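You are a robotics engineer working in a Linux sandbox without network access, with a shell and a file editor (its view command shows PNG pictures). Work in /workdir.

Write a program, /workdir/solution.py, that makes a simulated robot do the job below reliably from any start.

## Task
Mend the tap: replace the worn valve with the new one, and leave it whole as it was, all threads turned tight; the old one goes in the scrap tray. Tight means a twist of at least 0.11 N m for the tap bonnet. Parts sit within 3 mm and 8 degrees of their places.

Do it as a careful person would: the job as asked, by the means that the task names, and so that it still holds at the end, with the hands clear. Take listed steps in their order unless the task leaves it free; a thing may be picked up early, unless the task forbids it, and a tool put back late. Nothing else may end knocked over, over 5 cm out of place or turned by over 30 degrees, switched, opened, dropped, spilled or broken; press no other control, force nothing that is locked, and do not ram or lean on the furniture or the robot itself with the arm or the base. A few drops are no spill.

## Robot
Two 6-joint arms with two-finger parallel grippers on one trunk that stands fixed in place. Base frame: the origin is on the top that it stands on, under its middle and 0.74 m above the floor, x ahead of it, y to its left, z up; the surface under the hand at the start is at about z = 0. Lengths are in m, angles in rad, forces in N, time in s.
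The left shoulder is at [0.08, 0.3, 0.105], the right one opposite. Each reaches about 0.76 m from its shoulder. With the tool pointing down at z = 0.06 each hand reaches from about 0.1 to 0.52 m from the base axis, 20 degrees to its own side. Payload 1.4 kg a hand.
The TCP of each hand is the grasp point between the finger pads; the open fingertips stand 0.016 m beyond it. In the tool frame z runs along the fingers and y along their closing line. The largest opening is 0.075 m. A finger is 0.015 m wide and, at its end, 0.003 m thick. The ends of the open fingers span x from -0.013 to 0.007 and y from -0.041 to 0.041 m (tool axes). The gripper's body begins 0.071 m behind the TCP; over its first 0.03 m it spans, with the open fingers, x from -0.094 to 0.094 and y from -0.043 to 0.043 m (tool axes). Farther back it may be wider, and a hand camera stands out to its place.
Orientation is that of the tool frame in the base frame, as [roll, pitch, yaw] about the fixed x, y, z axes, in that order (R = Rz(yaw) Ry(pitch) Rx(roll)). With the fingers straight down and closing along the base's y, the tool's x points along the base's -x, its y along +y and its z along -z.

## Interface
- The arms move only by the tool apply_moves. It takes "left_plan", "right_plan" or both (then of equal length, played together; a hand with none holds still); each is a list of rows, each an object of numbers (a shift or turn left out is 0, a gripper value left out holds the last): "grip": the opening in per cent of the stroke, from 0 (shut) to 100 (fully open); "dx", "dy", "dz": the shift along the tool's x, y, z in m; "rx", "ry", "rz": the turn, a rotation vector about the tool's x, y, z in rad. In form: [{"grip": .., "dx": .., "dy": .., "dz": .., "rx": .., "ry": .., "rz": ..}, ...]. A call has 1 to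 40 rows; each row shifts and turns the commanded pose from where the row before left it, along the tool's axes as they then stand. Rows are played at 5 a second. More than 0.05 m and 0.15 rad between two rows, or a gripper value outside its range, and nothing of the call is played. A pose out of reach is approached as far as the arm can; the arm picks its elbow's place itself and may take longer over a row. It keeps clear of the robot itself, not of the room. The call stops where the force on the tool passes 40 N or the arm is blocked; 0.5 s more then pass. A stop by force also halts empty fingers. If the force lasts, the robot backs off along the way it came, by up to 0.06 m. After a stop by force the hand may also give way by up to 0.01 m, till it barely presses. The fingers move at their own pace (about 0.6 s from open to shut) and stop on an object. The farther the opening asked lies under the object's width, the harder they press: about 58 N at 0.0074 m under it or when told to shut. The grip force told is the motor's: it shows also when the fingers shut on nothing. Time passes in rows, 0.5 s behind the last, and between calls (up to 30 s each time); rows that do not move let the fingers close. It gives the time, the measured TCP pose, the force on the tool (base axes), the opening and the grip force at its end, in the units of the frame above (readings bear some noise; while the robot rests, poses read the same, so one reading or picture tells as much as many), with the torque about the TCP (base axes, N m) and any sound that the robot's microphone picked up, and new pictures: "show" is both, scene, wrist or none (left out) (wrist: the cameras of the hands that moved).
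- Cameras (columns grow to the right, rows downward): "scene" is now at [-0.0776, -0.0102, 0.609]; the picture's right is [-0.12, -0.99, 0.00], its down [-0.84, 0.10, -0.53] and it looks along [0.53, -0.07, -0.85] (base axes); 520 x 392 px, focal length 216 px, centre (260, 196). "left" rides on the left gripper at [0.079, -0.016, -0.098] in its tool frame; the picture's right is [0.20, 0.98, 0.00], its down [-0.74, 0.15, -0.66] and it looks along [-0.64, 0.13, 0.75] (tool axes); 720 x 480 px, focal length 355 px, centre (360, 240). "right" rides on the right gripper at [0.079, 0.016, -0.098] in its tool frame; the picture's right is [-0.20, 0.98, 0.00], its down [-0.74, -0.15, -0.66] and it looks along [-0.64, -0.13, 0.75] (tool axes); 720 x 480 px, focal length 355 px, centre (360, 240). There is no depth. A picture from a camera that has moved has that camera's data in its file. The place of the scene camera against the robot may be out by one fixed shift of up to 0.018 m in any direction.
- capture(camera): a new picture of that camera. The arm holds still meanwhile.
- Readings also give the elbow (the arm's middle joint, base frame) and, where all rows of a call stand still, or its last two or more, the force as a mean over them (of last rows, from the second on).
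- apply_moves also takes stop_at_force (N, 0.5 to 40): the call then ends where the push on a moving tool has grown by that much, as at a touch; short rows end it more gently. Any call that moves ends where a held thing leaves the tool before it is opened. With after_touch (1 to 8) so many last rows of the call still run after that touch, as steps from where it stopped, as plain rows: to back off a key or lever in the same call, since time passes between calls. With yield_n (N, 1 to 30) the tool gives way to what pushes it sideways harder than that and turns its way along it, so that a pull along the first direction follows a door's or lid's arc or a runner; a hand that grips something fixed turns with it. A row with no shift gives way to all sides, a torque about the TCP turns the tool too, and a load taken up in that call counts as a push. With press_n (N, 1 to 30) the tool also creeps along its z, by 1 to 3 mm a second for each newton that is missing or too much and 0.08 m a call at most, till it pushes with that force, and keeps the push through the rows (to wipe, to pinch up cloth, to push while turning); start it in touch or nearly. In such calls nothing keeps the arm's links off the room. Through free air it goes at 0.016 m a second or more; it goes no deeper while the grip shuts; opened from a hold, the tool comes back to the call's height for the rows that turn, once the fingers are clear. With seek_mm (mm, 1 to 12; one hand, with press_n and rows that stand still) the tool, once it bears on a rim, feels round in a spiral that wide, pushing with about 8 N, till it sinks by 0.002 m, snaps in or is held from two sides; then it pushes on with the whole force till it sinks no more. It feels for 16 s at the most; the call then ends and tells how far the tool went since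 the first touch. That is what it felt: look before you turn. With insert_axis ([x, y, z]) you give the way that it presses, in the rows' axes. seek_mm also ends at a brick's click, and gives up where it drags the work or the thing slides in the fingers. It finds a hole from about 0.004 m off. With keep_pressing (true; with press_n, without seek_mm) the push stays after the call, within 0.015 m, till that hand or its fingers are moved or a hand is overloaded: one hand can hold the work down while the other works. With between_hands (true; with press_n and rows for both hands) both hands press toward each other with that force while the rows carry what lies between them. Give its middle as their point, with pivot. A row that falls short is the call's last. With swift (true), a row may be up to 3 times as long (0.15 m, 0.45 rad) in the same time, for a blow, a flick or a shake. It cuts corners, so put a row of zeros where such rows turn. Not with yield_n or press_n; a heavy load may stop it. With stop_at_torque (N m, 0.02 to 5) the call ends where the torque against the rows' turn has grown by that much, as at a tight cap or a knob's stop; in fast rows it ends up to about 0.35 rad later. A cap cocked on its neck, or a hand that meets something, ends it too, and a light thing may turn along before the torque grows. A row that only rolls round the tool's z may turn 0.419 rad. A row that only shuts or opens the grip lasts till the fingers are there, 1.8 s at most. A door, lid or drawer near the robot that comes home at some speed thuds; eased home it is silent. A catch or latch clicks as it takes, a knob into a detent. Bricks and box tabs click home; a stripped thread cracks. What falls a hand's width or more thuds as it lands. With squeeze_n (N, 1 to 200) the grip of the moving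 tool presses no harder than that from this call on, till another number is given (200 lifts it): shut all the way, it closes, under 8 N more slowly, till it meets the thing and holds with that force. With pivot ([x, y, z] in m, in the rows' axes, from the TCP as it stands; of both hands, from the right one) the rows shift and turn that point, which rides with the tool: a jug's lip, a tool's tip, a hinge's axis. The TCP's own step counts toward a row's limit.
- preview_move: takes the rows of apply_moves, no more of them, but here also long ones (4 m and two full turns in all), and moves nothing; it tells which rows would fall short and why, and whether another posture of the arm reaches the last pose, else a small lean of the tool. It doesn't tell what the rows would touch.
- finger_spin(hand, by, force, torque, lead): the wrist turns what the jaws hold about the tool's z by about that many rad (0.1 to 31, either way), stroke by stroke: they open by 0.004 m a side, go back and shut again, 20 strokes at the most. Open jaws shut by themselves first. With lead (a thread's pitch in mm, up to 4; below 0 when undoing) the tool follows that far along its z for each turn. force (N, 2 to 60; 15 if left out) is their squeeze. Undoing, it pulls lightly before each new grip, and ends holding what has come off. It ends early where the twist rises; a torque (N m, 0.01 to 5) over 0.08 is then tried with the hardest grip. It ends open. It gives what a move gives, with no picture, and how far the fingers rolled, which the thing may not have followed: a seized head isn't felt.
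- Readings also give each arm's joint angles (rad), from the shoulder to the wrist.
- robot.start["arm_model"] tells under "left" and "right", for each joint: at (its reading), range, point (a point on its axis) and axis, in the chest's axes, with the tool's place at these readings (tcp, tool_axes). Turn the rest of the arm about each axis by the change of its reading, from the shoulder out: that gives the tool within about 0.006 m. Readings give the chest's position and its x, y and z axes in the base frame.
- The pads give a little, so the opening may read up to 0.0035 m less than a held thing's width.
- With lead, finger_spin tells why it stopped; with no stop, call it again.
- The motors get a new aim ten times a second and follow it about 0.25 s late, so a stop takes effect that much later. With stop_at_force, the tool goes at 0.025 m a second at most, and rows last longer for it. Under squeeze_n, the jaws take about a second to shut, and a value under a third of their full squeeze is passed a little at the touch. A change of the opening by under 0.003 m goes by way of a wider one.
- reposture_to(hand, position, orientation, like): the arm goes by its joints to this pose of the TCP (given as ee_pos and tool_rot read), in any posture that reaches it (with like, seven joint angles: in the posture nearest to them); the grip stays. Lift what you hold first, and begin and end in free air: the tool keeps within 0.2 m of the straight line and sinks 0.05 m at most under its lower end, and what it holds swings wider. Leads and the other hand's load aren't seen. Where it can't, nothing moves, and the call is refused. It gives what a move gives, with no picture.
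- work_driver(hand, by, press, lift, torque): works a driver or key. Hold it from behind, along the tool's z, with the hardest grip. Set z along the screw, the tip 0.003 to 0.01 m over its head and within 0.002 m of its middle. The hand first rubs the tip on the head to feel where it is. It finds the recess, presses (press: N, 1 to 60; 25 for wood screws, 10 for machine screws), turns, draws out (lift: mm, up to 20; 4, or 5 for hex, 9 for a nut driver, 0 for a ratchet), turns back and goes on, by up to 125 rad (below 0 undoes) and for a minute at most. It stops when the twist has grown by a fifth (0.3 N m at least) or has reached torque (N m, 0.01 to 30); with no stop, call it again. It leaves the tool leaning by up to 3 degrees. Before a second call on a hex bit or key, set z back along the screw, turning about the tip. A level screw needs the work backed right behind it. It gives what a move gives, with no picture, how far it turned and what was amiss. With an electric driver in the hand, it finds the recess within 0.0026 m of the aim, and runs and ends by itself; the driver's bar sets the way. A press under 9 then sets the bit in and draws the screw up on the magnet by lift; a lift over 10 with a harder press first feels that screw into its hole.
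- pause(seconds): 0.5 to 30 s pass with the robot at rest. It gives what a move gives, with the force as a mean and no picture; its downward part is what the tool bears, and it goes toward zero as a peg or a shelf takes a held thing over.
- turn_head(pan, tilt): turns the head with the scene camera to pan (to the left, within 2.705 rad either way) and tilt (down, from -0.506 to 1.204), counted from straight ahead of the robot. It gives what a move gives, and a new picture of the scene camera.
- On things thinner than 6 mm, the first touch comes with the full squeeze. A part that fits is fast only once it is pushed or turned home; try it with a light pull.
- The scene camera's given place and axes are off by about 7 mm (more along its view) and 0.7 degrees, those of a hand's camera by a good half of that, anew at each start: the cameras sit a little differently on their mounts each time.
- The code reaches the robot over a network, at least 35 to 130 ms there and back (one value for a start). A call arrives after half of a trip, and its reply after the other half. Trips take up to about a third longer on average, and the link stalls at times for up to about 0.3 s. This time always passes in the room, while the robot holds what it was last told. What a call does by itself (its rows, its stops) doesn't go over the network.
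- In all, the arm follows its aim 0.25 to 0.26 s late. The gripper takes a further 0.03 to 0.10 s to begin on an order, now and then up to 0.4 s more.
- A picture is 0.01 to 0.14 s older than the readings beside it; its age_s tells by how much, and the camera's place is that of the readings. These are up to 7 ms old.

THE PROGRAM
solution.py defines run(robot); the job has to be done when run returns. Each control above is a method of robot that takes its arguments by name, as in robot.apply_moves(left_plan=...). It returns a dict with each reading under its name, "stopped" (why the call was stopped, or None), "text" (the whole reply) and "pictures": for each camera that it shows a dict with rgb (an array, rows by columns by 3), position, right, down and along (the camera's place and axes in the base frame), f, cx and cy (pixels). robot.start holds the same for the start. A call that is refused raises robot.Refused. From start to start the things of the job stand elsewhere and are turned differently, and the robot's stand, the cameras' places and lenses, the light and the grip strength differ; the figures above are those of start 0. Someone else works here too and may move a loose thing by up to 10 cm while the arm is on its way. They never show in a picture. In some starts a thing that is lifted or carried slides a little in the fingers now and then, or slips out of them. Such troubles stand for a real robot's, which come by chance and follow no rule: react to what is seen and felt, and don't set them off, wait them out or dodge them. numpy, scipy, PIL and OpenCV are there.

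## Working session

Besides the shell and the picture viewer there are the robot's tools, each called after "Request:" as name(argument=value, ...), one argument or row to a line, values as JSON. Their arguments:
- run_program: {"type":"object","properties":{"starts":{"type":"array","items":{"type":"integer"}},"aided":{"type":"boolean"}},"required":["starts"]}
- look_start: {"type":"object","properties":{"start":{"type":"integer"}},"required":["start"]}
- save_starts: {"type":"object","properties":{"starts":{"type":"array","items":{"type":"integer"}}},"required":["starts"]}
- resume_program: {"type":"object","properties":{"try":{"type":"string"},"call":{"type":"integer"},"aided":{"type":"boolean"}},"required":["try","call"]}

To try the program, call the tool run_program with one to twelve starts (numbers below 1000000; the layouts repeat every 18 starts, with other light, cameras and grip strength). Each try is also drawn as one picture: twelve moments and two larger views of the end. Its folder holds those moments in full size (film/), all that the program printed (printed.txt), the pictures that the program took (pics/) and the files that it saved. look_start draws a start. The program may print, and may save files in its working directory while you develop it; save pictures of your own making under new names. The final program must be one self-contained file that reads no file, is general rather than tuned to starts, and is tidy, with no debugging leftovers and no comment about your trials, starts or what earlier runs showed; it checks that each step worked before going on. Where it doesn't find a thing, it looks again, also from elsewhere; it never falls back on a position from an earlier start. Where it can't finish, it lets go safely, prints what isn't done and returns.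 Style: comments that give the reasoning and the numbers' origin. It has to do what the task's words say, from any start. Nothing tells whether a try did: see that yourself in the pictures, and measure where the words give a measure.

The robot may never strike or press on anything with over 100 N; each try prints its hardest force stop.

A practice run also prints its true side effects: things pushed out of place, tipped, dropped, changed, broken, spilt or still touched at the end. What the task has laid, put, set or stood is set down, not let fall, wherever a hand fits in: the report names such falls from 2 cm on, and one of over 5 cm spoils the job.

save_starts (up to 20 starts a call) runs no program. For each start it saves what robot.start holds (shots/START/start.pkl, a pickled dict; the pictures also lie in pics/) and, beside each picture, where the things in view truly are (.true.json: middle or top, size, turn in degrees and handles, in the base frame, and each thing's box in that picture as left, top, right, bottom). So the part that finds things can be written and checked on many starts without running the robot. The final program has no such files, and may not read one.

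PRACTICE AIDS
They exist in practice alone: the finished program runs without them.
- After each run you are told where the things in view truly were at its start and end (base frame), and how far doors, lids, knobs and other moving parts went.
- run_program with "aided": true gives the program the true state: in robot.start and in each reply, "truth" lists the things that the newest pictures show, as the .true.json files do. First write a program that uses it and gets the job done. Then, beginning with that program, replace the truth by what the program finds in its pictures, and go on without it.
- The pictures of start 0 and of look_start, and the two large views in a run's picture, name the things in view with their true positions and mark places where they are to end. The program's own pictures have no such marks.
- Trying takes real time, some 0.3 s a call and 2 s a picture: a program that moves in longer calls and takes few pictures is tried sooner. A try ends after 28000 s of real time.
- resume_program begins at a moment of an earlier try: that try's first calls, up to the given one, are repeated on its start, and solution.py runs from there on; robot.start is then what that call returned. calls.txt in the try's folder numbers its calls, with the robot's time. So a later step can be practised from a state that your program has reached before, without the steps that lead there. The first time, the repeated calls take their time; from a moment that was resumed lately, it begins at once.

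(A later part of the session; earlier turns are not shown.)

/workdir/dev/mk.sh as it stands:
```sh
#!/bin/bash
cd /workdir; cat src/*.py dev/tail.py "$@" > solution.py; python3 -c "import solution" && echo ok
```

Request:
run_program(
  starts=[1800,2701,3602,4503,5404,6305,7206,8107,9008,9909,10810,11711],
)

```text
start 1800: the program ran to its end; ended at 494 s after 343 calls; force stops 0; side effects: none; picture: runs/027_start1800/film.png
truly, at the start (base frame, m): new valve middle [0.359, -0.201, 0.024], turned 90.0 degrees; tap bonnet middle [0.246, -0.16, 0.104], turned -90.0 degrees; tap lever middle [0.233, -0.16, 0.12], turned -90.0 degrees; tap scrap top [0.143, -0.151, 0.004], turned -145.0 degrees; pulley frame middle [0.376, 0.36, 0.038], turned -90.0 degrees; cover plate middle [0.486, 0.36, 0.015], turned -90.0 degrees; cable guard middle [0.436, 0.16, 0.02], turned -90.0 degrees; rubber bumper middle [0.261, 0.325, 0.009], turned -90.0 degrees; star knob middle [0.261, 0.255, 0.009], turned -90.0 degrees; pulley wheel middle [0.346, 0.16, 0.01], turned -90.0 degrees; long spacer middle [0.261, 0.395, 0.02], turned -90.0 degrees; short spacer middle [0.256, 0.185, 0.005], turned -90.0 degrees; brass bush middle [0.256, 0.12, 0.014], turned -90.0 degrees; tap leaflet middle [0.543, -0.091, 0.133], turned -86.0 degrees; pulley leaflet middle [0.665, 0.36, 0.133], turned -90.0 degrees; yellow mailer left lid wing middle [0.364, -0.533, 0.002], turned to 0.0 degrees (shut 90.0, open 0.0)
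truly, at the end (base frame, m): tap bonnet middle [0.246, -0.16, 0.104], turned 70.0 degrees; tap lever middle [0.233, -0.16, 0.12], turned -90.0 degrees; worn valve middle [0.146, -0.155, 0.028], turned -74.0 degrees; tap scrap top [0.143, -0.151, 0.004], turned -145.0 degrees; pulley frame middle [0.376, 0.36, 0.038], turned -90.0 degrees; cover plate middle [0.486, 0.36, 0.015], turned -90.0 degrees; cable guard middle [0.436, 0.16, 0.02], turned -90.0 degrees; rubber bumper middle [0.261, 0.325, 0.009], turned -90.0 degrees; star knob middle [0.261, 0.255, 0.009], turned -90.0 degrees; pulley wheel middle [0.346, 0.16, 0.01], turned -90.0 degrees; long spacer middle [0.261, 0.395, 0.02], turned -90.0 degrees; short spacer middle [0.256, 0.185, 0.005], turned -90.0 degrees; scrap tray middle [0.143, -0.151, 0.013], turned -145.0 degrees; brass bush middle [0.256, 0.12, 0.014], turned -90.0 degrees; pulley leaflet middle [0.665, 0.36, 0.133], turned -90.0 degrees; pulley wheel middle [0.346, 0.56, 0.01], turned -90.0 degrees
truly, parts that move: yellow mailer left lid wing turns from 90 (shut) to 0 (open) degrees: 0 at the start, 0 to 0 on the way, 0 at the end; yellow mailer left inner wall turns from 90 (shut) to 0 (open) degrees: 0 at the start, 0 to 0 on the way, 0 at the end; yellow mailer left wall top turns from 90 (shut) to 0 (open) degrees: 0 at the start, 0 to 0 on the way, 0 at the end
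The tap is mended.

start 2701: the program ran to its end; ended at 486 s after 335 calls; force stops 0; side effects: none; picture: runs/027_start2701/film.png
truly, at the start (base frame, m): new valve middle [0.223, 0.001, 0.024], turned -145.0 degrees; tap bonnet middle [0.246, -0.21, 0.104], turned -90.0 degrees; tap lever middle [0.233, -0.21, 0.12], turned -90.0 degrees; tap scrap top [0.235, -0.337, 0.004], turned 98.0 degrees; pulley frame middle [0.376, 0.31, 0.038], turned -90.0 degrees; cover plate middle [0.486, 0.31, 0.015], turned -90.0 degrees; long spacer middle [0.261, 0.345, 0.02], turned -90.0 degrees; rubber bumper middle [0.261, 0.275, 0.009], turned -90.0 degrees; star knob middle [0.261, 0.205, 0.009], turned -90.0 degrees; scrap tray middle [0.235, -0.337, 0.013], turned 98.0 degrees; cable guard middle [0.436, 0.11, 0.02], turned -90.0 degrees; pulley wheel middle [0.346, 0.11, 0.01], turned -90.0 degrees; tap leaflet middle [0.581, -0.163, 0.133], turned -92.0 degrees; short spacer middle [0.256, 0.135, 0.005], turned -90.0 degrees; pulley wheel middle [0.346, 0.51, 0.01], turned -90.0 degrees; pulley leaflet middle [0.665, 0.31, 0.133], turned -90.0 degrees
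truly, at the end (base frame, m): tap bonnet middle [0.246, -0.21, 0.104], turned 73.0 degrees; tap lever middle [0.233, -0.21, 0.12], turned -90.0 degrees; worn valve middle [0.237, -0.339, 0.028], turned -123.0 degrees; tap scrap top [0.235, -0.337, 0.004], turned 98.0 degrees; pulley frame middle [0.376, 0.31, 0.038], turned -90.0 degrees; cover plate middle [0.486, 0.31, 0.015], turned -90.0 degrees; long spacer middle [0.261, 0.345, 0.02], turned -90.0 degrees; rubber bumper middle [0.261, 0.275, 0.009], turned -90.0 degrees; star knob middle [0.261, 0.205, 0.009], turned -90.0 degrees; cable guard middle [0.436, 0.11, 0.02], turned -90.0 degrees; pulley wheel middle [0.346, 0.11, 0.01], turned -90.0 degrees; short spacer middle [0.256, 0.135, 0.005], turned -90.0 degrees; pulley wheel middle [0.346, 0.51, 0.01], turned -90.0 degrees; scrap tray middle [0.235, -0.337, 0.013], turned 98.0 degrees; pulley leaflet middle [0.665, 0.31, 0.133], turned -90.0 degrees; brass bush middle [0.256, 0.07, 0.014], turned -90.0 degrees
truly, parts that move: yellow mailer left inner wall turns from 90 (shut) to 0 (open) degrees: 0 at the start, 0 to 0 on the way, 0 at the end; yellow mailer left wall top turns from 90 (shut) to 0 (open) degrees: 0 at the start, 0 to 0 on the way, 0 at the end; yellow mailer left outer wall turns from 90 (shut) to 0 (open) degrees: -0 at the start, -0 to -0 on the way, -0 at the end
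The tap is mended.

start 3602: the program ran to its end; ended at 597 s after 405 calls; force stops 0; side effects: none; picture: runs/027_start3602/film.png
truly, at the start (base frame, m): new valve middle [0.163, -0.059, 0.024], turned -69.0 degrees; tap bonnet middle [0.146, -0.16, 0.104], turned -90.0 degrees; tap lever middle [0.133, -0.16, 0.12], turned -90.0 degrees; tap scrap top [0.235, -0.293, 0.004], turned -76.0 degrees; cover plate middle [0.386, 0.36, 0.015], turned -90.0 degrees; pulley frame middle [0.276, 0.36, 0.038], turned -90.0 degrees; pulley leaflet middle [0.565, 0.36, 0.133], turned -90.0 degrees; cable guard middle [0.336, 0.16, 0.02], turned -90.0 degrees; scrap tray middle [0.235, -0.293, 0.013], turned -76.0 degrees; tap leaflet middle [0.497, -0.109, 0.133], turned -80.0 degrees; pulley wheel middle [0.246, 0.16, 0.01], turned -90.0 degrees; rubber bumper middle [0.161, 0.325, 0.009], turned -90.0 degrees; star knob middle [0.161, 0.255, 0.009], turned -90.0 degrees; short spacer middle [0.156, 0.185, 0.005], turned -90.0 degrees; yellow mailer left lid wing middle [0.264, -0.533, 0.002], turned to 0.0 degrees (shut 90.0, open 0.0); brass bush middle [0.156, 0.12, 0.014], turned -90.0 degrees
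truly, at the end (base frame, m): tap bonnet middle [0.146, -0.16, 0.104], turned 7.0 degrees; tap lever middle [0.133, -0.16, 0.12], turned -90.0 degrees; worn valve middle [0.235, -0.297, 0.028], turned -140.0 degrees; tap scrap top [0.235, -0.293, 0.004], turned -76.0 degrees; cover plate middle [0.386, 0.36, 0.015], turned -90.0 degrees; pulley frame middle [0.276, 0.36, 0.038], turned -90.0 degrees; pulley leaflet middle [0.565, 0.36, 0.133], turned -90.0 degrees; cable guard middle [0.336, 0.16, 0.02], turned -90.0 degrees; pulley wheel middle [0.246, 0.16, 0.01], turned -90.0 degrees; rubber bumper middle [0.161, 0.325, 0.009], turned -90.0 degrees; star knob middle [0.161, 0.255, 0.009], turned -90.0 degrees; scrap tray middle [0.235, -0.293, 0.013], turned -76.0 degrees; short spacer middle [0.156, 0.185, 0.005], turned -90.0 degrees; brass bush middle [0.156, 0.12, 0.014], turned -90.0 degrees; yellow mailer left inner wall middle [0.091, -0.453, 0.002], turned to 0.0 degrees (shut 90.0, open 0.0); tap leaflet middle [0.497, -0.109, 0.133], turned -80.0 degrees
truly, parts that move: yellow mailer left lid wing turns from 90 (shut) to 0 (open) degrees: 0 at the start, 0 to 0 on the way, 0 at the end; yellow mailer left inner wall turns from 90 (shut) to 0 (open) degrees: 0 at the start, 0 to 0 on the way, 0 at the end; yellow mailer left wall top turns from 90 (shut) to 0 (open) degrees: 0 at the start, 0 to 0 on the way, 0 at the end; yellow mailer left back ear turns from 90 (shut) to 0 (open) degrees: 0 at the start, 0 to 0 on the way, 0 at the end
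Trying again, since the bonnet was not where it had been.
The tap is mended.

start 4503: the program ran to its end; ended at 506 s after 340 calls; force stops 0; side effects: none; picture: runs/027_start4503/film.png
truly, at the start (base frame, m): new valve middle [0.171, -0.144, 0.024], turned -166.0 degrees; tap bonnet middle [0.246, -0.16, 0.104], turned -90.0 degrees; tap lever middle [0.233, -0.16, 0.12], turned -90.0 degrees; tap scrap top [0.213, 0.002, 0.004], turned -61.0 degrees; pulley frame middle [0.376, 0.36, 0.038], turned -90.0 degrees; cover plate middle [0.486, 0.36, 0.015], turned -90.0 degrees; cable guard middle [0.436, 0.16, 0.02], turned -90.0 degrees; rubber bumper middle [0.261, 0.325, 0.009], turned -90.0 degrees; star knob middle [0.261, 0.255, 0.009], turned -90.0 degrees; pulley wheel middle [0.346, 0.16, 0.01], turned -90.0 degrees; tap leaflet middle [0.509, -0.141, 0.133], turned -75.0 degrees; long spacer middle [0.261, 0.395, 0.02], turned -90.0 degrees; short spacer middle [0.256, 0.185, 0.005], turned -90.0 degrees; brass bush middle [0.256, 0.12, 0.014], turned -90.0 degrees; yellow mailer left lid wing middle [0.364, -0.533, 0.002], turned to 0.0 degrees (shut 90.0, open 0.0); pulley leaflet middle [0.665, 0.36, 0.133], turned -90.0 degrees
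truly, at the end (base frame, m): tap bonnet middle [0.246, -0.16, 0.104], turned 60.0 degrees; tap lever middle [0.233, -0.16, 0.12], turned -91.0 degrees; worn valve middle [0.213, 0.002, 0.028], turned -55.0 degrees; tap scrap top [0.213, 0.002, 0.004], turned -61.0 degrees; pulley frame middle [0.376, 0.36, 0.038], turned -90.0 degrees; cover plate middle [0.486, 0.36, 0.015], turned -90.0 degrees; cable guard middle [0.436, 0.16, 0.02], turned -90.0 degrees; rubber bumper middle [0.261, 0.325, 0.009], turned -90.0 degrees; star knob middle [0.261, 0.255, 0.009], turned -90.0 degrees; pulley wheel middle [0.346, 0.16, 0.01], turned -90.0 degrees; long spacer middle [0.261, 0.395, 0.02], turned -90.0 degrees; short spacer middle [0.256, 0.185, 0.005], turned -90.0 degrees; brass bush middle [0.256, 0.12, 0.014], turned -90.0 degrees; scrap tray middle [0.213, 0.002, 0.013], turned -61.0 degrees; pulley leaflet middle [0.665, 0.36, 0.133], turned -90.0 degrees; tap leaflet middle [0.509, -0.141, 0.133], turned -75.0 degrees
truly, parts that move: yellow mailer left lid wing turns from 90 (shut) to 0 (open) degrees: 0 at the start, 0 to 0 on the way, 0 at the end; yellow mailer left inner wall turns from 90 (shut) to 0 (open) degrees: 0 at the start, 0 to 0 on the way, 0 at the end; yellow mailer left wall top turns from 90 (shut) to 0 (open) degrees: 0 at the start, 0 to 0 on the way, 0 at the end
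The tap is mended.

start 5404: the program ran to its end; ended at 702 s after 487 calls; force stops 0; side effects: none; picture: runs/027_start5404/film.png
truly, at the start (base frame, m): new valve middle [0.329, 0.025, 0.024], turned 118.0 degrees; tap bonnet middle [0.196, -0.16, 0.104], turned -90.0 degrees; tap lever middle [0.183, -0.16, 0.12], turned -90.0 degrees; tap scrap top [0.297, -0.262, 0.004], turned 146.0 degrees; cover plate middle [0.436, 0.36, 0.015], turned -90.0 degrees; pulley frame middle [0.326, 0.36, 0.038], turned -90.0 degrees; scrap tray middle [0.297, -0.262, 0.013], turned 146.0 degrees; cable guard middle [0.386, 0.16, 0.02], turned -90.0 degrees; pulley wheel middle [0.296, 0.16, 0.01], turned -90.0 degrees; rubber bumper middle [0.211, 0.325, 0.009], turned -90.0 degrees; star knob middle [0.211, 0.255, 0.009], turned -90.0 degrees; pulley leaflet middle [0.615, 0.36, 0.133], turned -90.0 degrees; long spacer middle [0.211, 0.395, 0.02], turned -90.0 degrees; tap leaflet middle [0.557, -0.125, 0.133], turned -110.0 degrees; short spacer middle [0.206, 0.185, 0.005], turned -90.0 degrees; brass bush middle [0.206, 0.12, 0.014], turned -90.0 degrees
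truly, at the end (base frame, m): new valve middle [0.196, -0.159, 0.097], turned 119.0 degrees; valve spring middle [0.089, 0.051, 0.007], turned 8.0 degrees; tap bonnet middle [0.245, -0.071, 0.021], turned -29.0 degrees; tap lever middle [0.335, -0.063, 0.013], turned 80.0 degrees; worn valve middle [0.299, -0.264, 0.028], turned -124.0 degrees; tap scrap top [0.297, -0.262, 0.004], turned 146.0 degrees; cover plate middle [0.436, 0.36, 0.015], turned -90.0 degrees; pulley frame middle [0.326, 0.36, 0.038], turned -90.0 degrees; cable guard middle [0.386, 0.16, 0.02], turned -90.0 degrees; pulley wheel middle [0.296, 0.16, 0.01], turned -90.0 degrees; rubber bumper middle [0.211, 0.325, 0.009], turned -90.0 degrees; star knob middle [0.211, 0.255, 0.009], turned -90.0 degrees; pulley leaflet middle [0.615, 0.36, 0.133], turned -90.0 degrees; long spacer middle [0.211, 0.395, 0.02], turned -90.0 degrees; brass bush middle [0.206, 0.12, 0.014], turned -90.0 degrees; short spacer middle [0.206, 0.185, 0.005], turned -90.0 degrees
truly, parts that move: yellow mailer left inner wall turns from 90 (shut) to 0 (open) degrees: 0 at the start, 0 to 0 on the way, 0 at the end; yellow mailer left wall top turns from 90 (shut) to 0 (open) degrees: 0 at the start, 0 to 0 on the way, 0 at the end
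Trying again, since a move ended early: stopped in row 9 (right hand): the held thing left the tool; the commanded pose is now the measured one.
Trying again, since the lever was not found.
Trying again, since the lever was not found.
Trying again, since the spring was not where it had been.
Trying again, since the spring is held awkwardly.
Trying again, since the spring is held awkwardly.
Trying again, since the spring was not where it had been.
Trying again, since the spring was not where it had been.
Trying again, since the spring was not where it had been.
Trying again, since the spring was not where it had been.
Stopped, since the fingers missed the spring. Not done: install the spring, install the bonnet, install the lever

start 6305: the program ran to its end; ended at 527 s after 363 calls; force stops 0; side effects: none; picture: runs/027_start6305/film.png
truly, at the start (base frame, m): new valve middle [0.203, -0.254, 0.024], turned -31.0 degrees; tap bonnet middle [0.246, -0.16, 0.104], turned -90.0 degrees; tap lever middle [0.233, -0.16, 0.12], turned -90.0 degrees; tap scrap top [0.181, -0.073, 0.004], turned -125.0 degrees; pulley frame middle [0.376, 0.36, 0.038], turned -90.0 degrees; tap leaflet middle [0.498, -0.117, 0.133], turned -96.0 degrees; cover plate middle [0.486, 0.36, 0.015], turned -90.0 degrees; cable guard middle [0.436, 0.16, 0.02], turned -90.0 degrees; rubber bumper middle [0.261, 0.325, 0.009], turned -90.0 degrees; star knob middle [0.261, 0.255, 0.009], turned -90.0 degrees; pulley wheel middle [0.346, 0.16, 0.01], turned -90.0 degrees; long spacer middle [0.261, 0.395, 0.02], turned -90.0 degrees; short spacer middle [0.256, 0.185, 0.005], turned -90.0 degrees; brass bush middle [0.256, 0.12, 0.014], turned -90.0 degrees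; pulley leaflet middle [0.665, 0.36, 0.133], turned -90.0 degrees; scrap tray middle [0.181, -0.073, 0.013], turned -125.0 degrees
truly, at the end (base frame, m): tap bonnet middle [0.246, -0.16, 0.104], turned 55.0 degrees; tap lever middle [0.233, -0.16, 0.12], turned -90.0 degrees; worn valve middle [0.181, -0.077, 0.028], turned -73.0 degrees; tap scrap top [0.181, -0.073, 0.004], turned -125.0 degrees; pulley frame middle [0.376, 0.36, 0.038], turned -90.0 degrees; cover plate middle [0.486, 0.36, 0.015], turned -90.0 degrees; cable guard middle [0.436, 0.16, 0.02], turned -90.0 degrees; rubber bumper middle [0.261, 0.325, 0.009], turned -90.0 degrees; star knob middle [0.261, 0.255, 0.009], turned -90.0 degrees; pulley wheel middle [0.346, 0.16, 0.01], turned -90.0 degrees; long spacer middle [0.261, 0.395, 0.02], turned -90.0 degrees; short spacer middle [0.256, 0.185, 0.005], turned -90.0 degrees; scrap tray middle [0.181, -0.073, 0.013], turned -125.0 degrees; brass bush middle [0.256, 0.12, 0.014], turned -90.0 degrees; pulley leaflet middle [0.665, 0.36, 0.133], turned -90.0 degrees; tap leaflet middle [0.498, -0.117, 0.133], turned -96.0 degrees
truly, parts that move: yellow mailer left inner wall turns from 90 (shut) to 0 (open) degrees: 0 at the start, 0 to 0 on the way, 0 at the end; yellow mailer left wall top turns from 90 (shut) to 0 (open) degrees: 0 at the start, 0 to 0 on the way, 0 at the end
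Trying again, since the spring was not where it had been.
The tap is mended.

start 7206: the program ran to its end; ended at 472 s after 325 calls; force stops 0; side effects: none; picture: runs/027_start7206/film.png
truly, at the start (base frame, m): new valve middle [0.192, -0.167, 0.024], turned 100.0 degrees; tap bonnet middle [0.246, -0.16, 0.104], turned -90.0 degrees; tap lever middle [0.233, -0.16, 0.12], turned -90.0 degrees; tap scrap top [0.15, -0.053, 0.004], turned 109.0 degrees; pulley frame middle [0.376, 0.36, 0.038], turned -90.0 degrees; cover plate middle [0.486, 0.36, 0.015], turned -90.0 degrees; cable guard middle [0.436, 0.16, 0.02], turned -90.0 degrees; rubber bumper middle [0.261, 0.325, 0.009], turned -90.0 degrees; star knob middle [0.261, 0.255, 0.009], turned -90.0 degrees; pulley wheel middle [0.346, 0.16, 0.01], turned -90.0 degrees; long spacer middle [0.261, 0.395, 0.02], turned -90.0 degrees; short spacer middle [0.256, 0.185, 0.005], turned -90.0 degrees; tap leaflet middle [0.557, -0.118, 0.133], turned -85.0 degrees; brass bush middle [0.256, 0.12, 0.014], turned -90.0 degrees; yellow mailer left lid wing middle [0.364, -0.533, 0.002], turned to 0.0 degrees (shut 90.0, open 0.0); pulley leaflet middle [0.665, 0.36, 0.133], turned -90.0 degrees
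truly, at the end (base frame, m): tap bonnet middle [0.246, -0.16, 0.104], turned 61.0 degrees; tap lever middle [0.233, -0.16, 0.12], turned -90.0 degrees; worn valve middle [0.152, -0.053, 0.028], turned -56.0 degrees; tap scrap top [0.15, -0.053, 0.004], turned 109.0 degrees; pulley frame middle [0.376, 0.36, 0.038], turned -90.0 degrees; cover plate middle [0.486, 0.36, 0.015], turned -90.0 degrees; cable guard middle [0.436, 0.16, 0.02], turned -90.0 degrees; rubber bumper middle [0.261, 0.325, 0.009], turned -90.0 degrees; star knob middle [0.261, 0.255, 0.009], turned -90.0 degrees; pulley wheel middle [0.346, 0.16, 0.01], turned -90.0 degrees; long spacer middle [0.261, 0.395, 0.02], turned -90.0 degrees; short spacer middle [0.256, 0.185, 0.005], turned -90.0 degrees; brass bush middle [0.256, 0.12, 0.014], turned -90.0 degrees; scrap tray middle [0.15, -0.053, 0.013], turned 109.0 degrees; pulley leaflet middle [0.665, 0.36, 0.133], turned -90.0 degrees; pulley wheel middle [0.346, 0.56, 0.01], turned -90.0 degrees
truly, parts that move: yellow mailer left lid wing turns from 90 (shut) to 0 (open) degrees: 0 at the start, 0 to 0 on the way, 0 at the end; yellow mailer left inner wall turns from 90 (shut) to 0 (open) degrees: 0 at the start, 0 to 0 on the way, 0 at the end; yellow mailer left wall top turns from 90 (shut) to 0 (open) degrees: 0 at the start, 0 to 0 on the way, 0 at the end; yellow mailer left outer wall turns from 90 (shut) to 0 (open) degrees: -0 at the start, -0 to -0 on the way, -0 at the end
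The tap is mended.

start 8107: the program ran to its end; ended at 357 s after 1027 calls; force stops 0; side effects: none; picture: runs/027_start8107/film.png
truly, at the start (base frame, m): new valve middle [0.139, -0.251, 0.024], turned -161.0 degrees; tap bonnet middle [0.246, -0.16, 0.104], turned -90.0 degrees; tap lever middle [0.233, -0.16, 0.12], turned -90.0 degrees; tap scrap top [0.23, 0.004, 0.004], turned 74.0 degrees; pulley frame middle [0.376, 0.36, 0.038], turned -90.0 degrees; cover plate middle [0.486, 0.36, 0.015], turned -90.0 degrees; cable guard middle [0.436, 0.16, 0.02], turned -90.0 degrees; rubber bumper middle [0.261, 0.325, 0.009], turned -90.0 degrees; star knob middle [0.261, 0.255, 0.009], turned -90.0 degrees; pulley wheel middle [0.346, 0.16, 0.01], turned -90.0 degrees; long spacer middle [0.261, 0.395, 0.02], turned -90.0 degrees; short spacer middle [0.256, 0.185, 0.005], turned -90.0 degrees; brass bush middle [0.256, 0.12, 0.014], turned -90.0 degrees; tap leaflet middle [0.578, -0.114, 0.133], turned -107.0 degrees; yellow mailer left lid wing middle [0.364, -0.533, 0.002], turned to 0.0 degrees (shut 90.0, open 0.0); pulley leaflet middle [0.665, 0.36, 0.133], turned -90.0 degrees
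truly, at the end (base frame, m): new valve middle [0.136, -0.251, 0.024], turned -165.0 degrees; valve spring middle [0.168, -0.118, 0.011], turned -74.0 degrees; tap bonnet middle [0.24, -0.258, 0.021], turned -93.0 degrees; tap lever middle [0.309, -0.082, 0.009], turned -73.0 degrees; worn valve middle [0.235, 0.002, 0.028], turned -73.0 degrees; tap scrap top [0.23, 0.004, 0.004], turned 74.0 degrees; pulley frame middle [0.376, 0.36, 0.038], turned -90.0 degrees; cover plate middle [0.486, 0.36, 0.015], turned -90.0 degrees; cable guard middle [0.436, 0.16, 0.02], turned -90.0 degrees; rubber bumper middle [0.261, 0.325, 0.009], turned -90.0 degrees; star knob middle [0.261, 0.255, 0.009], turned -90.0 degrees; pulley wheel middle [0.346, 0.16, 0.01], turned -90.0 degrees; long spacer middle [0.261, 0.395, 0.02], turned -90.0 degrees; short spacer middle [0.256, 0.185, 0.005], turned -90.0 degrees; brass bush middle [0.256, 0.12, 0.014], turned -90.0 degrees; yellow mailer left inner wall middle [0.191, -0.453, 0.002], turned to 0.0 degrees (shut 90.0, open 0.0)
truly, parts that move: yellow mailer left lid wing turns from 90 (shut) to 0 (open) degrees: 0 at the start, 0 to 0 on the way, 0 at the end; yellow mailer left inner wall turns from 90 (shut) to 0 (open) degrees: 0 at the start, 0 to 0 on the way, 0 at the end; yellow mailer left wall top turns from 90 (shut) to 0 (open) degrees: 0 at the start, 0 to 0 on the way, 0 at the end; yellow mailer left outer wall turns from 90 (shut) to 0 (open) degrees: -0 at the start, -0 to -0 on the way, -0 at the end
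Trying again, since a move ended early: stopped in row 8 (right hand): the held thing left the tool; the commanded pose is now the measured one.
Trying again, since the new valve is out of reach.
Trying again, since the new valve is out of reach.
Trying again, since the new valve is out of reach.
Trying again, since the new valve is out of reach.
Trying again, since the new valve is out of reach.
Trying again, since the new valve is out of reach.
Stopped, since the new valve is out of reach. Not done: install the new valve, install the spring, install the bonnet, install the lever

start 9008: the program ran to its end; ended at 478 s after 313 calls; force stops 0; side effects: none; picture: runs/027_start9008/film.png
truly, at the start (base frame, m): new valve middle [0.172, -0.218, 0.024], turned -14.0 degrees; tap bonnet middle [0.246, -0.16, 0.104], turned -90.0 degrees; tap lever middle [0.233, -0.16, 0.12], turned -90.0 degrees; tap scrap top [0.255, 0.01, 0.004], turned -20.0 degrees; pulley frame middle [0.376, 0.36, 0.038], turned -90.0 degrees; tap leaflet middle [0.489, -0.136, 0.133], turned -92.0 degrees; cover plate middle [0.486, 0.36, 0.015], turned -90.0 degrees; cable guard middle [0.436, 0.16, 0.02], turned -90.0 degrees; rubber bumper middle [0.261, 0.325, 0.009], turned -90.0 degrees; star knob middle [0.261, 0.255, 0.009], turned -90.0 degrees; pulley wheel middle [0.346, 0.16, 0.01], turned -90.0 degrees; long spacer middle [0.261, 0.395, 0.02], turned -90.0 degrees; short spacer middle [0.256, 0.185, 0.005], turned -90.0 degrees; brass bush middle [0.256, 0.12, 0.014], turned -90.0 degrees; pulley leaflet middle [0.665, 0.36, 0.133], turned -90.0 degrees; scrap tray middle [0.255, 0.01, 0.013], turned -20.0 degrees
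truly, at the end (base frame, m): tap bonnet middle [0.246, -0.16, 0.104], turned 56.0 degrees; tap lever middle [0.233, -0.16, 0.12], turned -90.0 degrees; worn valve middle [0.258, 0.011, 0.028], turned -73.0 degrees; tap scrap top [0.255, 0.01, 0.004], turned -20.0 degrees; pulley frame middle [0.376, 0.36, 0.038], turned -90.0 degrees; cover plate middle [0.486, 0.36, 0.015], turned -90.0 degrees; cable guard middle [0.436, 0.16, 0.02], turned -90.0 degrees; rubber bumper middle [0.261, 0.325, 0.009], turned -90.0 degrees; star knob middle [0.261, 0.255, 0.009], turned -90.0 degrees; pulley wheel middle [0.346, 0.16, 0.01], turned -90.0 degrees; long spacer middle [0.261, 0.395, 0.02], turned -90.0 degrees; short spacer middle [0.256, 0.185, 0.005], turned -90.0 degrees; brass bush middle [0.256, 0.12, 0.014], turned -90.0 degrees; scrap tray middle [0.255, 0.01, 0.013], turned -20.0 degrees; pulley leaflet middle [0.665, 0.36, 0.133], turned -90.0 degrees; tap leaflet middle [0.489, -0.136, 0.133], turned -92.0 degrees
truly, parts that move: yellow mailer left inner wall turns from 90 (shut) to 0 (open) degrees: 0 at the start, 0 to 0 on the way, 0 at the end; yellow mailer left wall top turns from 90 (shut) to 0 (open) degrees: 0 at the start, 0 to 0 on the way, 0 at the end
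The tap is mended.

start 9909: the program ran to its end; ended at 497 s after 333 calls; force stops 0; side effects: none; picture: runs/027_start9909/film.png
truly, at the start (base frame, m): new valve middle [0.176, -0.127, 0.024], turned -11.0 degrees; tap bonnet middle [0.246, -0.16, 0.104], turned -90.0 degrees; tap lever middle [0.233, -0.16, 0.12], turned -90.0 degrees; tap scrap top [0.276, -0.302, 0.004], turned 131.0 degrees; pulley frame middle [0.376, 0.36, 0.038], turned -90.0 degrees; cover plate middle [0.486, 0.36, 0.015], turned -90.0 degrees; cable guard middle [0.436, 0.16, 0.02], turned -90.0 degrees; scrap tray middle [0.276, -0.302, 0.013], turned 131.0 degrees; rubber bumper middle [0.261, 0.325, 0.009], turned -90.0 degrees; star knob middle [0.261, 0.255, 0.009], turned -90.0 degrees; pulley wheel middle [0.346, 0.16, 0.01], turned -90.0 degrees; short spacer middle [0.256, 0.185, 0.005], turned -90.0 degrees; brass bush middle [0.256, 0.12, 0.014], turned -90.0 degrees; tap leaflet middle [0.596, -0.121, 0.133], turned -70.0 degrees; pulley leaflet middle [0.665, 0.36, 0.133], turned -90.0 degrees; yellow mailer left lid wing middle [0.364, -0.533, 0.002], turned to 0.0 degrees (shut 90.0, open 0.0)
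truly, at the end (base frame, m): tap bonnet middle [0.246, -0.16, 0.104], turned 57.0 degrees; tap lever middle [0.233, -0.16, 0.12], turned -90.0 degrees; worn valve middle [0.279, -0.305, 0.028], turned -124.0 degrees; tap scrap top [0.276, -0.302, 0.004], turned 131.0 degrees; pulley frame middle [0.376, 0.36, 0.038], turned -90.0 degrees; cover plate middle [0.486, 0.36, 0.015], turned -90.0 degrees; cable guard middle [0.436, 0.16, 0.02], turned -90.0 degrees; rubber bumper middle [0.261, 0.325, 0.009], turned -90.0 degrees; star knob middle [0.261, 0.255, 0.009], turned -90.0 degrees; pulley wheel middle [0.346, 0.16, 0.01], turned -90.0 degrees; long spacer middle [0.261, 0.395, 0.02], turned -90.0 degrees; short spacer middle [0.256, 0.185, 0.005], turned -90.0 degrees; brass bush middle [0.256, 0.12, 0.014], turned -90.0 degrees; scrap tray middle [0.276, -0.302, 0.013], turned 131.0 degrees; pulley leaflet middle [0.665, 0.36, 0.133], turned -90.0 degrees; pulley wheel middle [0.346, 0.56, 0.01], turned -90.0 degrees
truly, parts that move: yellow mailer left lid wing turns from 90 (shut) to 0 (open) degrees: 0 at the start, 0 to 0 on the way, 0 at the end; yellow mailer left inner wall turns from 90 (shut) to 0 (open) degrees: 0 at the start, 0 to 0 on the way, 0 at the end; yellow mailer left wall top turns from 90 (shut) to 0 (open) degrees: 0 at the start, 0 to 0 on the way, 0 at the end
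The tap is mended.

start 10810: the program ran to its end; ended at 463 s after 324 calls; force stops 0; side effects: none; picture: runs/027_start10810/film.png
truly, at the start (base frame, m): new valve middle [0.108, -0.102, 0.024], turned 140.0 degrees; tap bonnet middle [0.196, -0.16, 0.104], turned -90.0 degrees; tap lever middle [0.183, -0.16, 0.12], turned -90.0 degrees; tap scrap top [0.247, -0.292, 0.004], turned -65.0 degrees; cover plate middle [0.436, 0.36, 0.015], turned -90.0 degrees; scrap tray middle [0.247, -0.292, 0.013], turned -65.0 degrees; pulley frame middle [0.326, 0.36, 0.038], turned -90.0 degrees; cable guard middle [0.386, 0.16, 0.02], turned -90.0 degrees; pulley wheel middle [0.296, 0.16, 0.01], turned -90.0 degrees; rubber bumper middle [0.211, 0.325, 0.009], turned -90.0 degrees; star knob middle [0.211, 0.255, 0.009], turned -90.0 degrees; pulley leaflet middle [0.615, 0.36, 0.133], turned -90.0 degrees; tap leaflet middle [0.471, -0.13, 0.133], turned -101.0 degrees; short spacer middle [0.206, 0.185, 0.005], turned -90.0 degrees; yellow mailer left inner wall middle [0.141, -0.453, 0.002], turned to 0.0 degrees (shut 90.0, open 0.0); yellow mailer left lid wing middle [0.314, -0.533, 0.002], turned to 0.0 degrees (shut 90.0, open 0.0)
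truly, at the end (base frame, m): tap bonnet middle [0.196, -0.16, 0.104], turned 68.0 degrees; tap lever middle [0.183, -0.16, 0.12], turned -90.0 degrees; worn valve middle [0.251, -0.293, 0.028], turned -141.0 degrees; tap scrap top [0.247, -0.292, 0.004], turned -65.0 degrees; cover plate middle [0.436, 0.36, 0.015], turned -90.0 degrees; pulley frame middle [0.326, 0.36, 0.038], turned -90.0 degrees; cable guard middle [0.386, 0.16, 0.02], turned -90.0 degrees; pulley wheel middle [0.296, 0.16, 0.01], turned -90.0 degrees; rubber bumper middle [0.211, 0.325, 0.009], turned -90.0 degrees; star knob middle [0.211, 0.255, 0.009], turned -90.0 degrees; pulley leaflet middle [0.615, 0.36, 0.133], turned -90.0 degrees; long spacer middle [0.211, 0.395, 0.02], turned -90.0 degrees; short spacer middle [0.206, 0.185, 0.005], turned -90.0 degrees; scrap tray middle [0.247, -0.292, 0.013], turned -65.0 degrees; brass bush middle [0.206, 0.12, 0.014], turned -90.0 degrees; pulley wheel middle [0.296, 0.56, 0.01], turned -90.0 degrees
truly, parts that move: yellow mailer left inner wall turns from 90 (shut) to 0 (open) degrees: 0 at the start, 0 to 0 on the way, 0 at the end; yellow mailer left lid wing turns from 90 (shut) to 0 (open) degrees: 0 at the start, 0 to 0 on the way, 0 at the end; yellow mailer left wall top turns from 90 (shut) to 0 (open) degrees: 0 at the start, 0 to 0 on the way, 0 at the end; yellow mailer left back ear turns from 90 (shut) to 0 (open) degrees: 0 at the start, 0 to 0 on the way, 0 at the end
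The tap is mended.

start 11711: the program ran to its end; ended at 489 s after 338 calls; force stops 0; side effects: none; picture: runs/027_start11711/film.png
truly, at the start (base frame, m): new valve middle [0.158, -0.116, 0.024], turned -93.0 degrees; tap bonnet middle [0.196, -0.21, 0.104], turned -90.0 degrees; tap lever middle [0.183, -0.21, 0.12], turned -90.0 degrees; tap scrap top [0.226, -0.356, 0.004], turned 85.0 degrees; cover plate middle [0.436, 0.31, 0.015], turned -90.0 degrees; pulley frame middle [0.326, 0.31, 0.038], turned -90.0 degrees; scrap tray middle [0.226, -0.356, 0.013], turned 85.0 degrees; tap leaflet middle [0.444, -0.166, 0.133], turned -85.0 degrees; cable guard middle [0.386, 0.11, 0.02], turned -90.0 degrees; pulley leaflet middle [0.615, 0.31, 0.133], turned -90.0 degrees; long spacer middle [0.211, 0.345, 0.02], turned -90.0 degrees; rubber bumper middle [0.211, 0.275, 0.009], turned -90.0 degrees; star knob middle [0.211, 0.205, 0.009], turned -90.0 degrees; pulley wheel middle [0.296, 0.11, 0.01], turned -90.0 degrees; short spacer middle [0.206, 0.135, 0.005], turned -90.0 degrees; yellow mailer left inner wall middle [0.141, -0.503, 0.002], turned to 0.0 degrees (shut 90.0, open 0.0)
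truly, at the end (base frame, m): tap bonnet middle [0.196, -0.21, 0.104], turned 76.0 degrees; tap lever middle [0.183, -0.21, 0.12], turned -89.0 degrees; worn valve middle [0.226, -0.355, 0.028], turned -142.0 degrees; tap scrap top [0.226, -0.356, 0.004], turned 85.0 degrees; cover plate middle [0.436, 0.31, 0.015], turned -90.0 degrees; pulley frame middle [0.326, 0.31, 0.038], turned -90.0 degrees; cable guard middle [0.386, 0.11, 0.02], turned -90.0 degrees; pulley leaflet middle [0.615, 0.31, 0.133], turned -90.0 degrees; long spacer middle [0.211, 0.345, 0.02], turned -90.0 degrees; rubber bumper middle [0.211, 0.275, 0.009], turned -90.0 degrees; star knob middle [0.211, 0.205, 0.009], turned -90.0 degrees; pulley wheel middle [0.296, 0.11, 0.01], turned -90.0 degrees; scrap tray middle [0.226, -0.356, 0.013], turned 85.0 degrees; short spacer middle [0.206, 0.135, 0.005], turned -90.0 degrees; tap leaflet middle [0.444, -0.166, 0.133], turned -85.0 degrees; brass bush middle [0.206, 0.07, 0.014], turned -90.0 degrees
truly, parts that move: yellow mailer left inner wall turns from 90 (shut) to 0 (open) degrees: 0 at the start, 0 to 0 on the way, 0 at the end; yellow mailer left wall top turns from 90 (shut) to 0 (open) degrees: 0 at the start, 0 to 0 on the way, 0 at the end; yellow mailer left back ear turns from 90 (shut) to 0 (open) degrees: 0 at the start, 0 to 0 on the way, 0 at the end; yellow mailer left outer wall turns from 90 (shut) to 0 (open) degrees: -0 at the start, -0 to -0 on the way, -0 at the end
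The tap is mended.
```

View /workdir/runs/027_start5404/film.png

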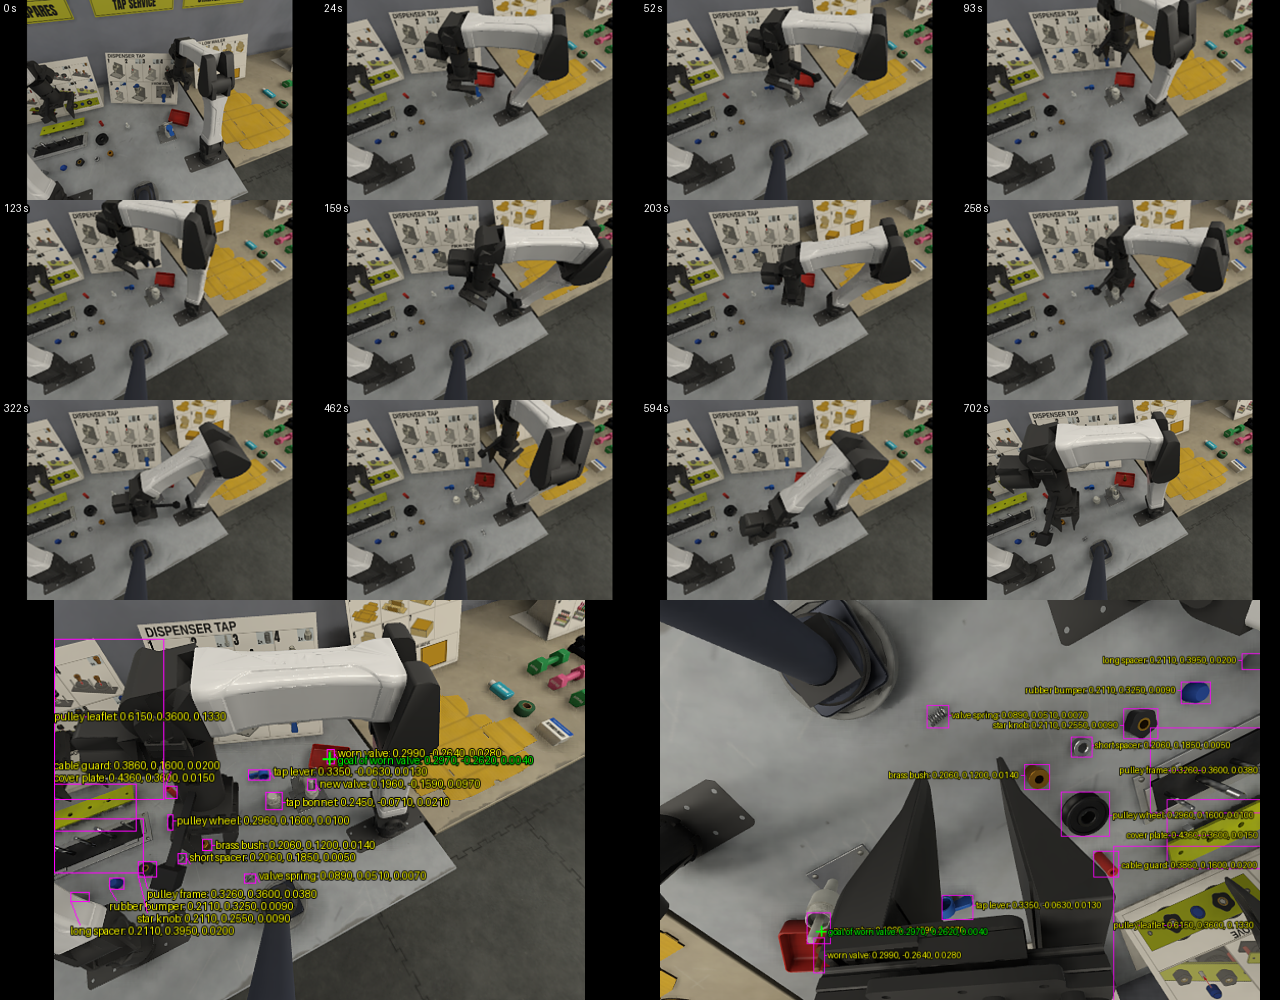

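```bash
cd /workdir; ls runs/027_start5404 runs/027_start5404/pics | head -20 | tr '\n' ' '; echo; head -5 runs/027_start5404/calls.txt | cut -c1-300; grep -n "left the tool" runs/027_start5404/calls.txt runs/027_start8107/calls.txt | cut -c1-300; dev/mk.sh
```

```text
runs/027_start5404: calls.txt film film.png pics printed.txt solution.py  runs/027_start5404/pics: 000_left.json 000_left.png 000_right.json 000_right.png 000_scene.json 000_scene.png 001_scene.json 001_scene.png 002_right.json 002_right.png 004_right.json 
1 1.2 s turn_head
2 1.8 s capture
3 5.9 s apply_moves
4 5.9 s capture
5 10.4 s apply_moves
ok
```

Request:
run_program(
  starts=[5404,8107],
  aided=true,
)

```text
start 5404: the program ran to its end; ended at 482 s after 340 calls; force stops 0; side effects: none; picture: runs/028_start5404/film.png
truly, at the start (base frame, m): new valve middle [0.329, 0.025, 0.024], turned 118.0 degrees; tap bonnet middle [0.196, -0.16, 0.104], turned -90.0 degrees; tap lever middle [0.183, -0.16, 0.12], turned -90.0 degrees; tap scrap top [0.297, -0.262, 0.004], turned 146.0 degrees; cover plate middle [0.436, 0.36, 0.015], turned -90.0 degrees; pulley frame middle [0.326, 0.36, 0.038], turned -90.0 degrees; scrap tray middle [0.297, -0.262, 0.013], turned 146.0 degrees; cable guard middle [0.386, 0.16, 0.02], turned -90.0 degrees; pulley wheel middle [0.296, 0.16, 0.01], turned -90.0 degrees; rubber bumper middle [0.211, 0.325, 0.009], turned -90.0 degrees; star knob middle [0.211, 0.255, 0.009], turned -90.0 degrees; pulley leaflet middle [0.615, 0.36, 0.133], turned -90.0 degrees; long spacer middle [0.211, 0.395, 0.02], turned -90.0 degrees; tap leaflet middle [0.557, -0.125, 0.133], turned -110.0 degrees; short spacer middle [0.206, 0.185, 0.005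], turned -90.0 degrees; brass bush middle [0.206, 0.12, 0.014], turned -90.0 degrees
truly, at the end (base frame, m): tap bonnet middle [0.196, -0.16, 0.104], turned 71.0 degrees; tap lever middle [0.183, -0.16, 0.12], turned -92.0 degrees; worn valve middle [0.301, -0.263, 0.028], turned -125.0 degrees; tap scrap top [0.297, -0.262, 0.004], turned 146.0 degrees; cover plate middle [0.436, 0.36, 0.015], turned -90.0 degrees; pulley frame middle [0.326, 0.36, 0.038], turned -90.0 degrees; cable guard middle [0.386, 0.16, 0.02], turned -90.0 degrees; pulley wheel middle [0.296, 0.16, 0.01], turned -90.0 degrees; rubber bumper middle [0.211, 0.325, 0.009], turned -90.0 degrees; star knob middle [0.211, 0.255, 0.009], turned -90.0 degrees; pulley leaflet middle [0.615, 0.36, 0.133], turned -90.0 degrees; long spacer middle [0.211, 0.395, 0.02], turned -90.0 degrees; short spacer middle [0.206, 0.185, 0.005], turned -90.0 degrees; scrap tray middle [0.297, -0.262, 0.013], turned 146.0 degrees; brass bush middle [0.206, 0.12, 0.014], turned -90.0 degrees; pulley wheel middle [0.296, 0.56, 0.01], turned -90.0 degrees
truly, parts that move: yellow mailer left inner wall turns from 90 (shut) to 0 (open) degrees: 0 at the start, 0 to 0 on the way, 0 at the end
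The tap is mended.

start 8107: the program ran to its end; ended at 478 s after 356 calls; force stops 0; side effects: none; picture: runs/028_start8107/film.png
truly, at the start (base frame, m): new valve middle [0.139, -0.251, 0.024], turned -161.0 degrees; tap bonnet middle [0.246, -0.16, 0.104], turned -90.0 degrees; tap lever middle [0.233, -0.16, 0.12], turned -90.0 degrees; tap scrap top [0.23, 0.004, 0.004], turned 74.0 degrees; pulley frame middle [0.376, 0.36, 0.038], turned -90.0 degrees; cover plate middle [0.486, 0.36, 0.015], turned -90.0 degrees; cable guard middle [0.436, 0.16, 0.02], turned -90.0 degrees; rubber bumper middle [0.261, 0.325, 0.009], turned -90.0 degrees; star knob middle [0.261, 0.255, 0.009], turned -90.0 degrees; pulley wheel middle [0.346, 0.16, 0.01], turned -90.0 degrees; long spacer middle [0.261, 0.395, 0.02], turned -90.0 degrees; short spacer middle [0.256, 0.185, 0.005], turned -90.0 degrees; brass bush middle [0.256, 0.12, 0.014], turned -90.0 degrees; tap leaflet middle [0.578, -0.114, 0.133], turned -107.0 degrees; yellow mailer left lid wing middle [0.364, -0.533, 0.002], turned to 0.0 degrees (shut 90.0, open 0.0); pulley leaflet middle [0.665, 0.36, 0.133], turned -90.0 degrees
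truly, at the end (base frame, m): tap bonnet middle [0.246, -0.16, 0.104], turned 47.0 degrees; tap lever middle [0.233, -0.16, 0.12], turned -90.0 degrees; worn valve middle [0.236, 0.002, 0.028], turned -72.0 degrees; tap scrap top [0.23, 0.004, 0.004], turned 74.0 degrees; pulley frame middle [0.376, 0.36, 0.038], turned -90.0 degrees; cover plate middle [0.486, 0.36, 0.015], turned -90.0 degrees; cable guard middle [0.436, 0.16, 0.02], turned -90.0 degrees; rubber bumper middle [0.261, 0.325, 0.009], turned -90.0 degrees; star knob middle [0.261, 0.255, 0.009], turned -90.0 degrees; pulley wheel middle [0.346, 0.16, 0.01], turned -90.0 degrees; long spacer middle [0.261, 0.395, 0.02], turned -90.0 degrees; short spacer middle [0.256, 0.185, 0.005], turned -90.0 degrees; brass bush middle [0.256, 0.12, 0.014], turned -90.0 degrees; scrap tray middle [0.23, 0.004, 0.013], turned 74.0 degrees; pulley leaflet middle [0.665, 0.36, 0.133], turned -90.0 degrees; pulley wheel middle [0.346, 0.56, 0.01], turned -90.0 degrees
truly, parts that move: yellow mailer left lid wing turns from 90 (shut) to 0 (open) degrees: 0 at the start, 0 to 0 on the way, 0 at the end; yellow mailer left inner wall turns from 90 (shut) to 0 (open) degrees: 0 at the start, 0 to 0 on the way, 0 at the end; yellow mailer left wall top turns from 90 (shut) to 0 (open) degrees: 0 at the start, 0 to 0 on the way, 0 at the end; yellow mailer left outer wall turns from 90 (shut) to 0 (open) degrees: -0 at the start, -0 to -0 on the way, -0 at the end
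The tap is mended.
```

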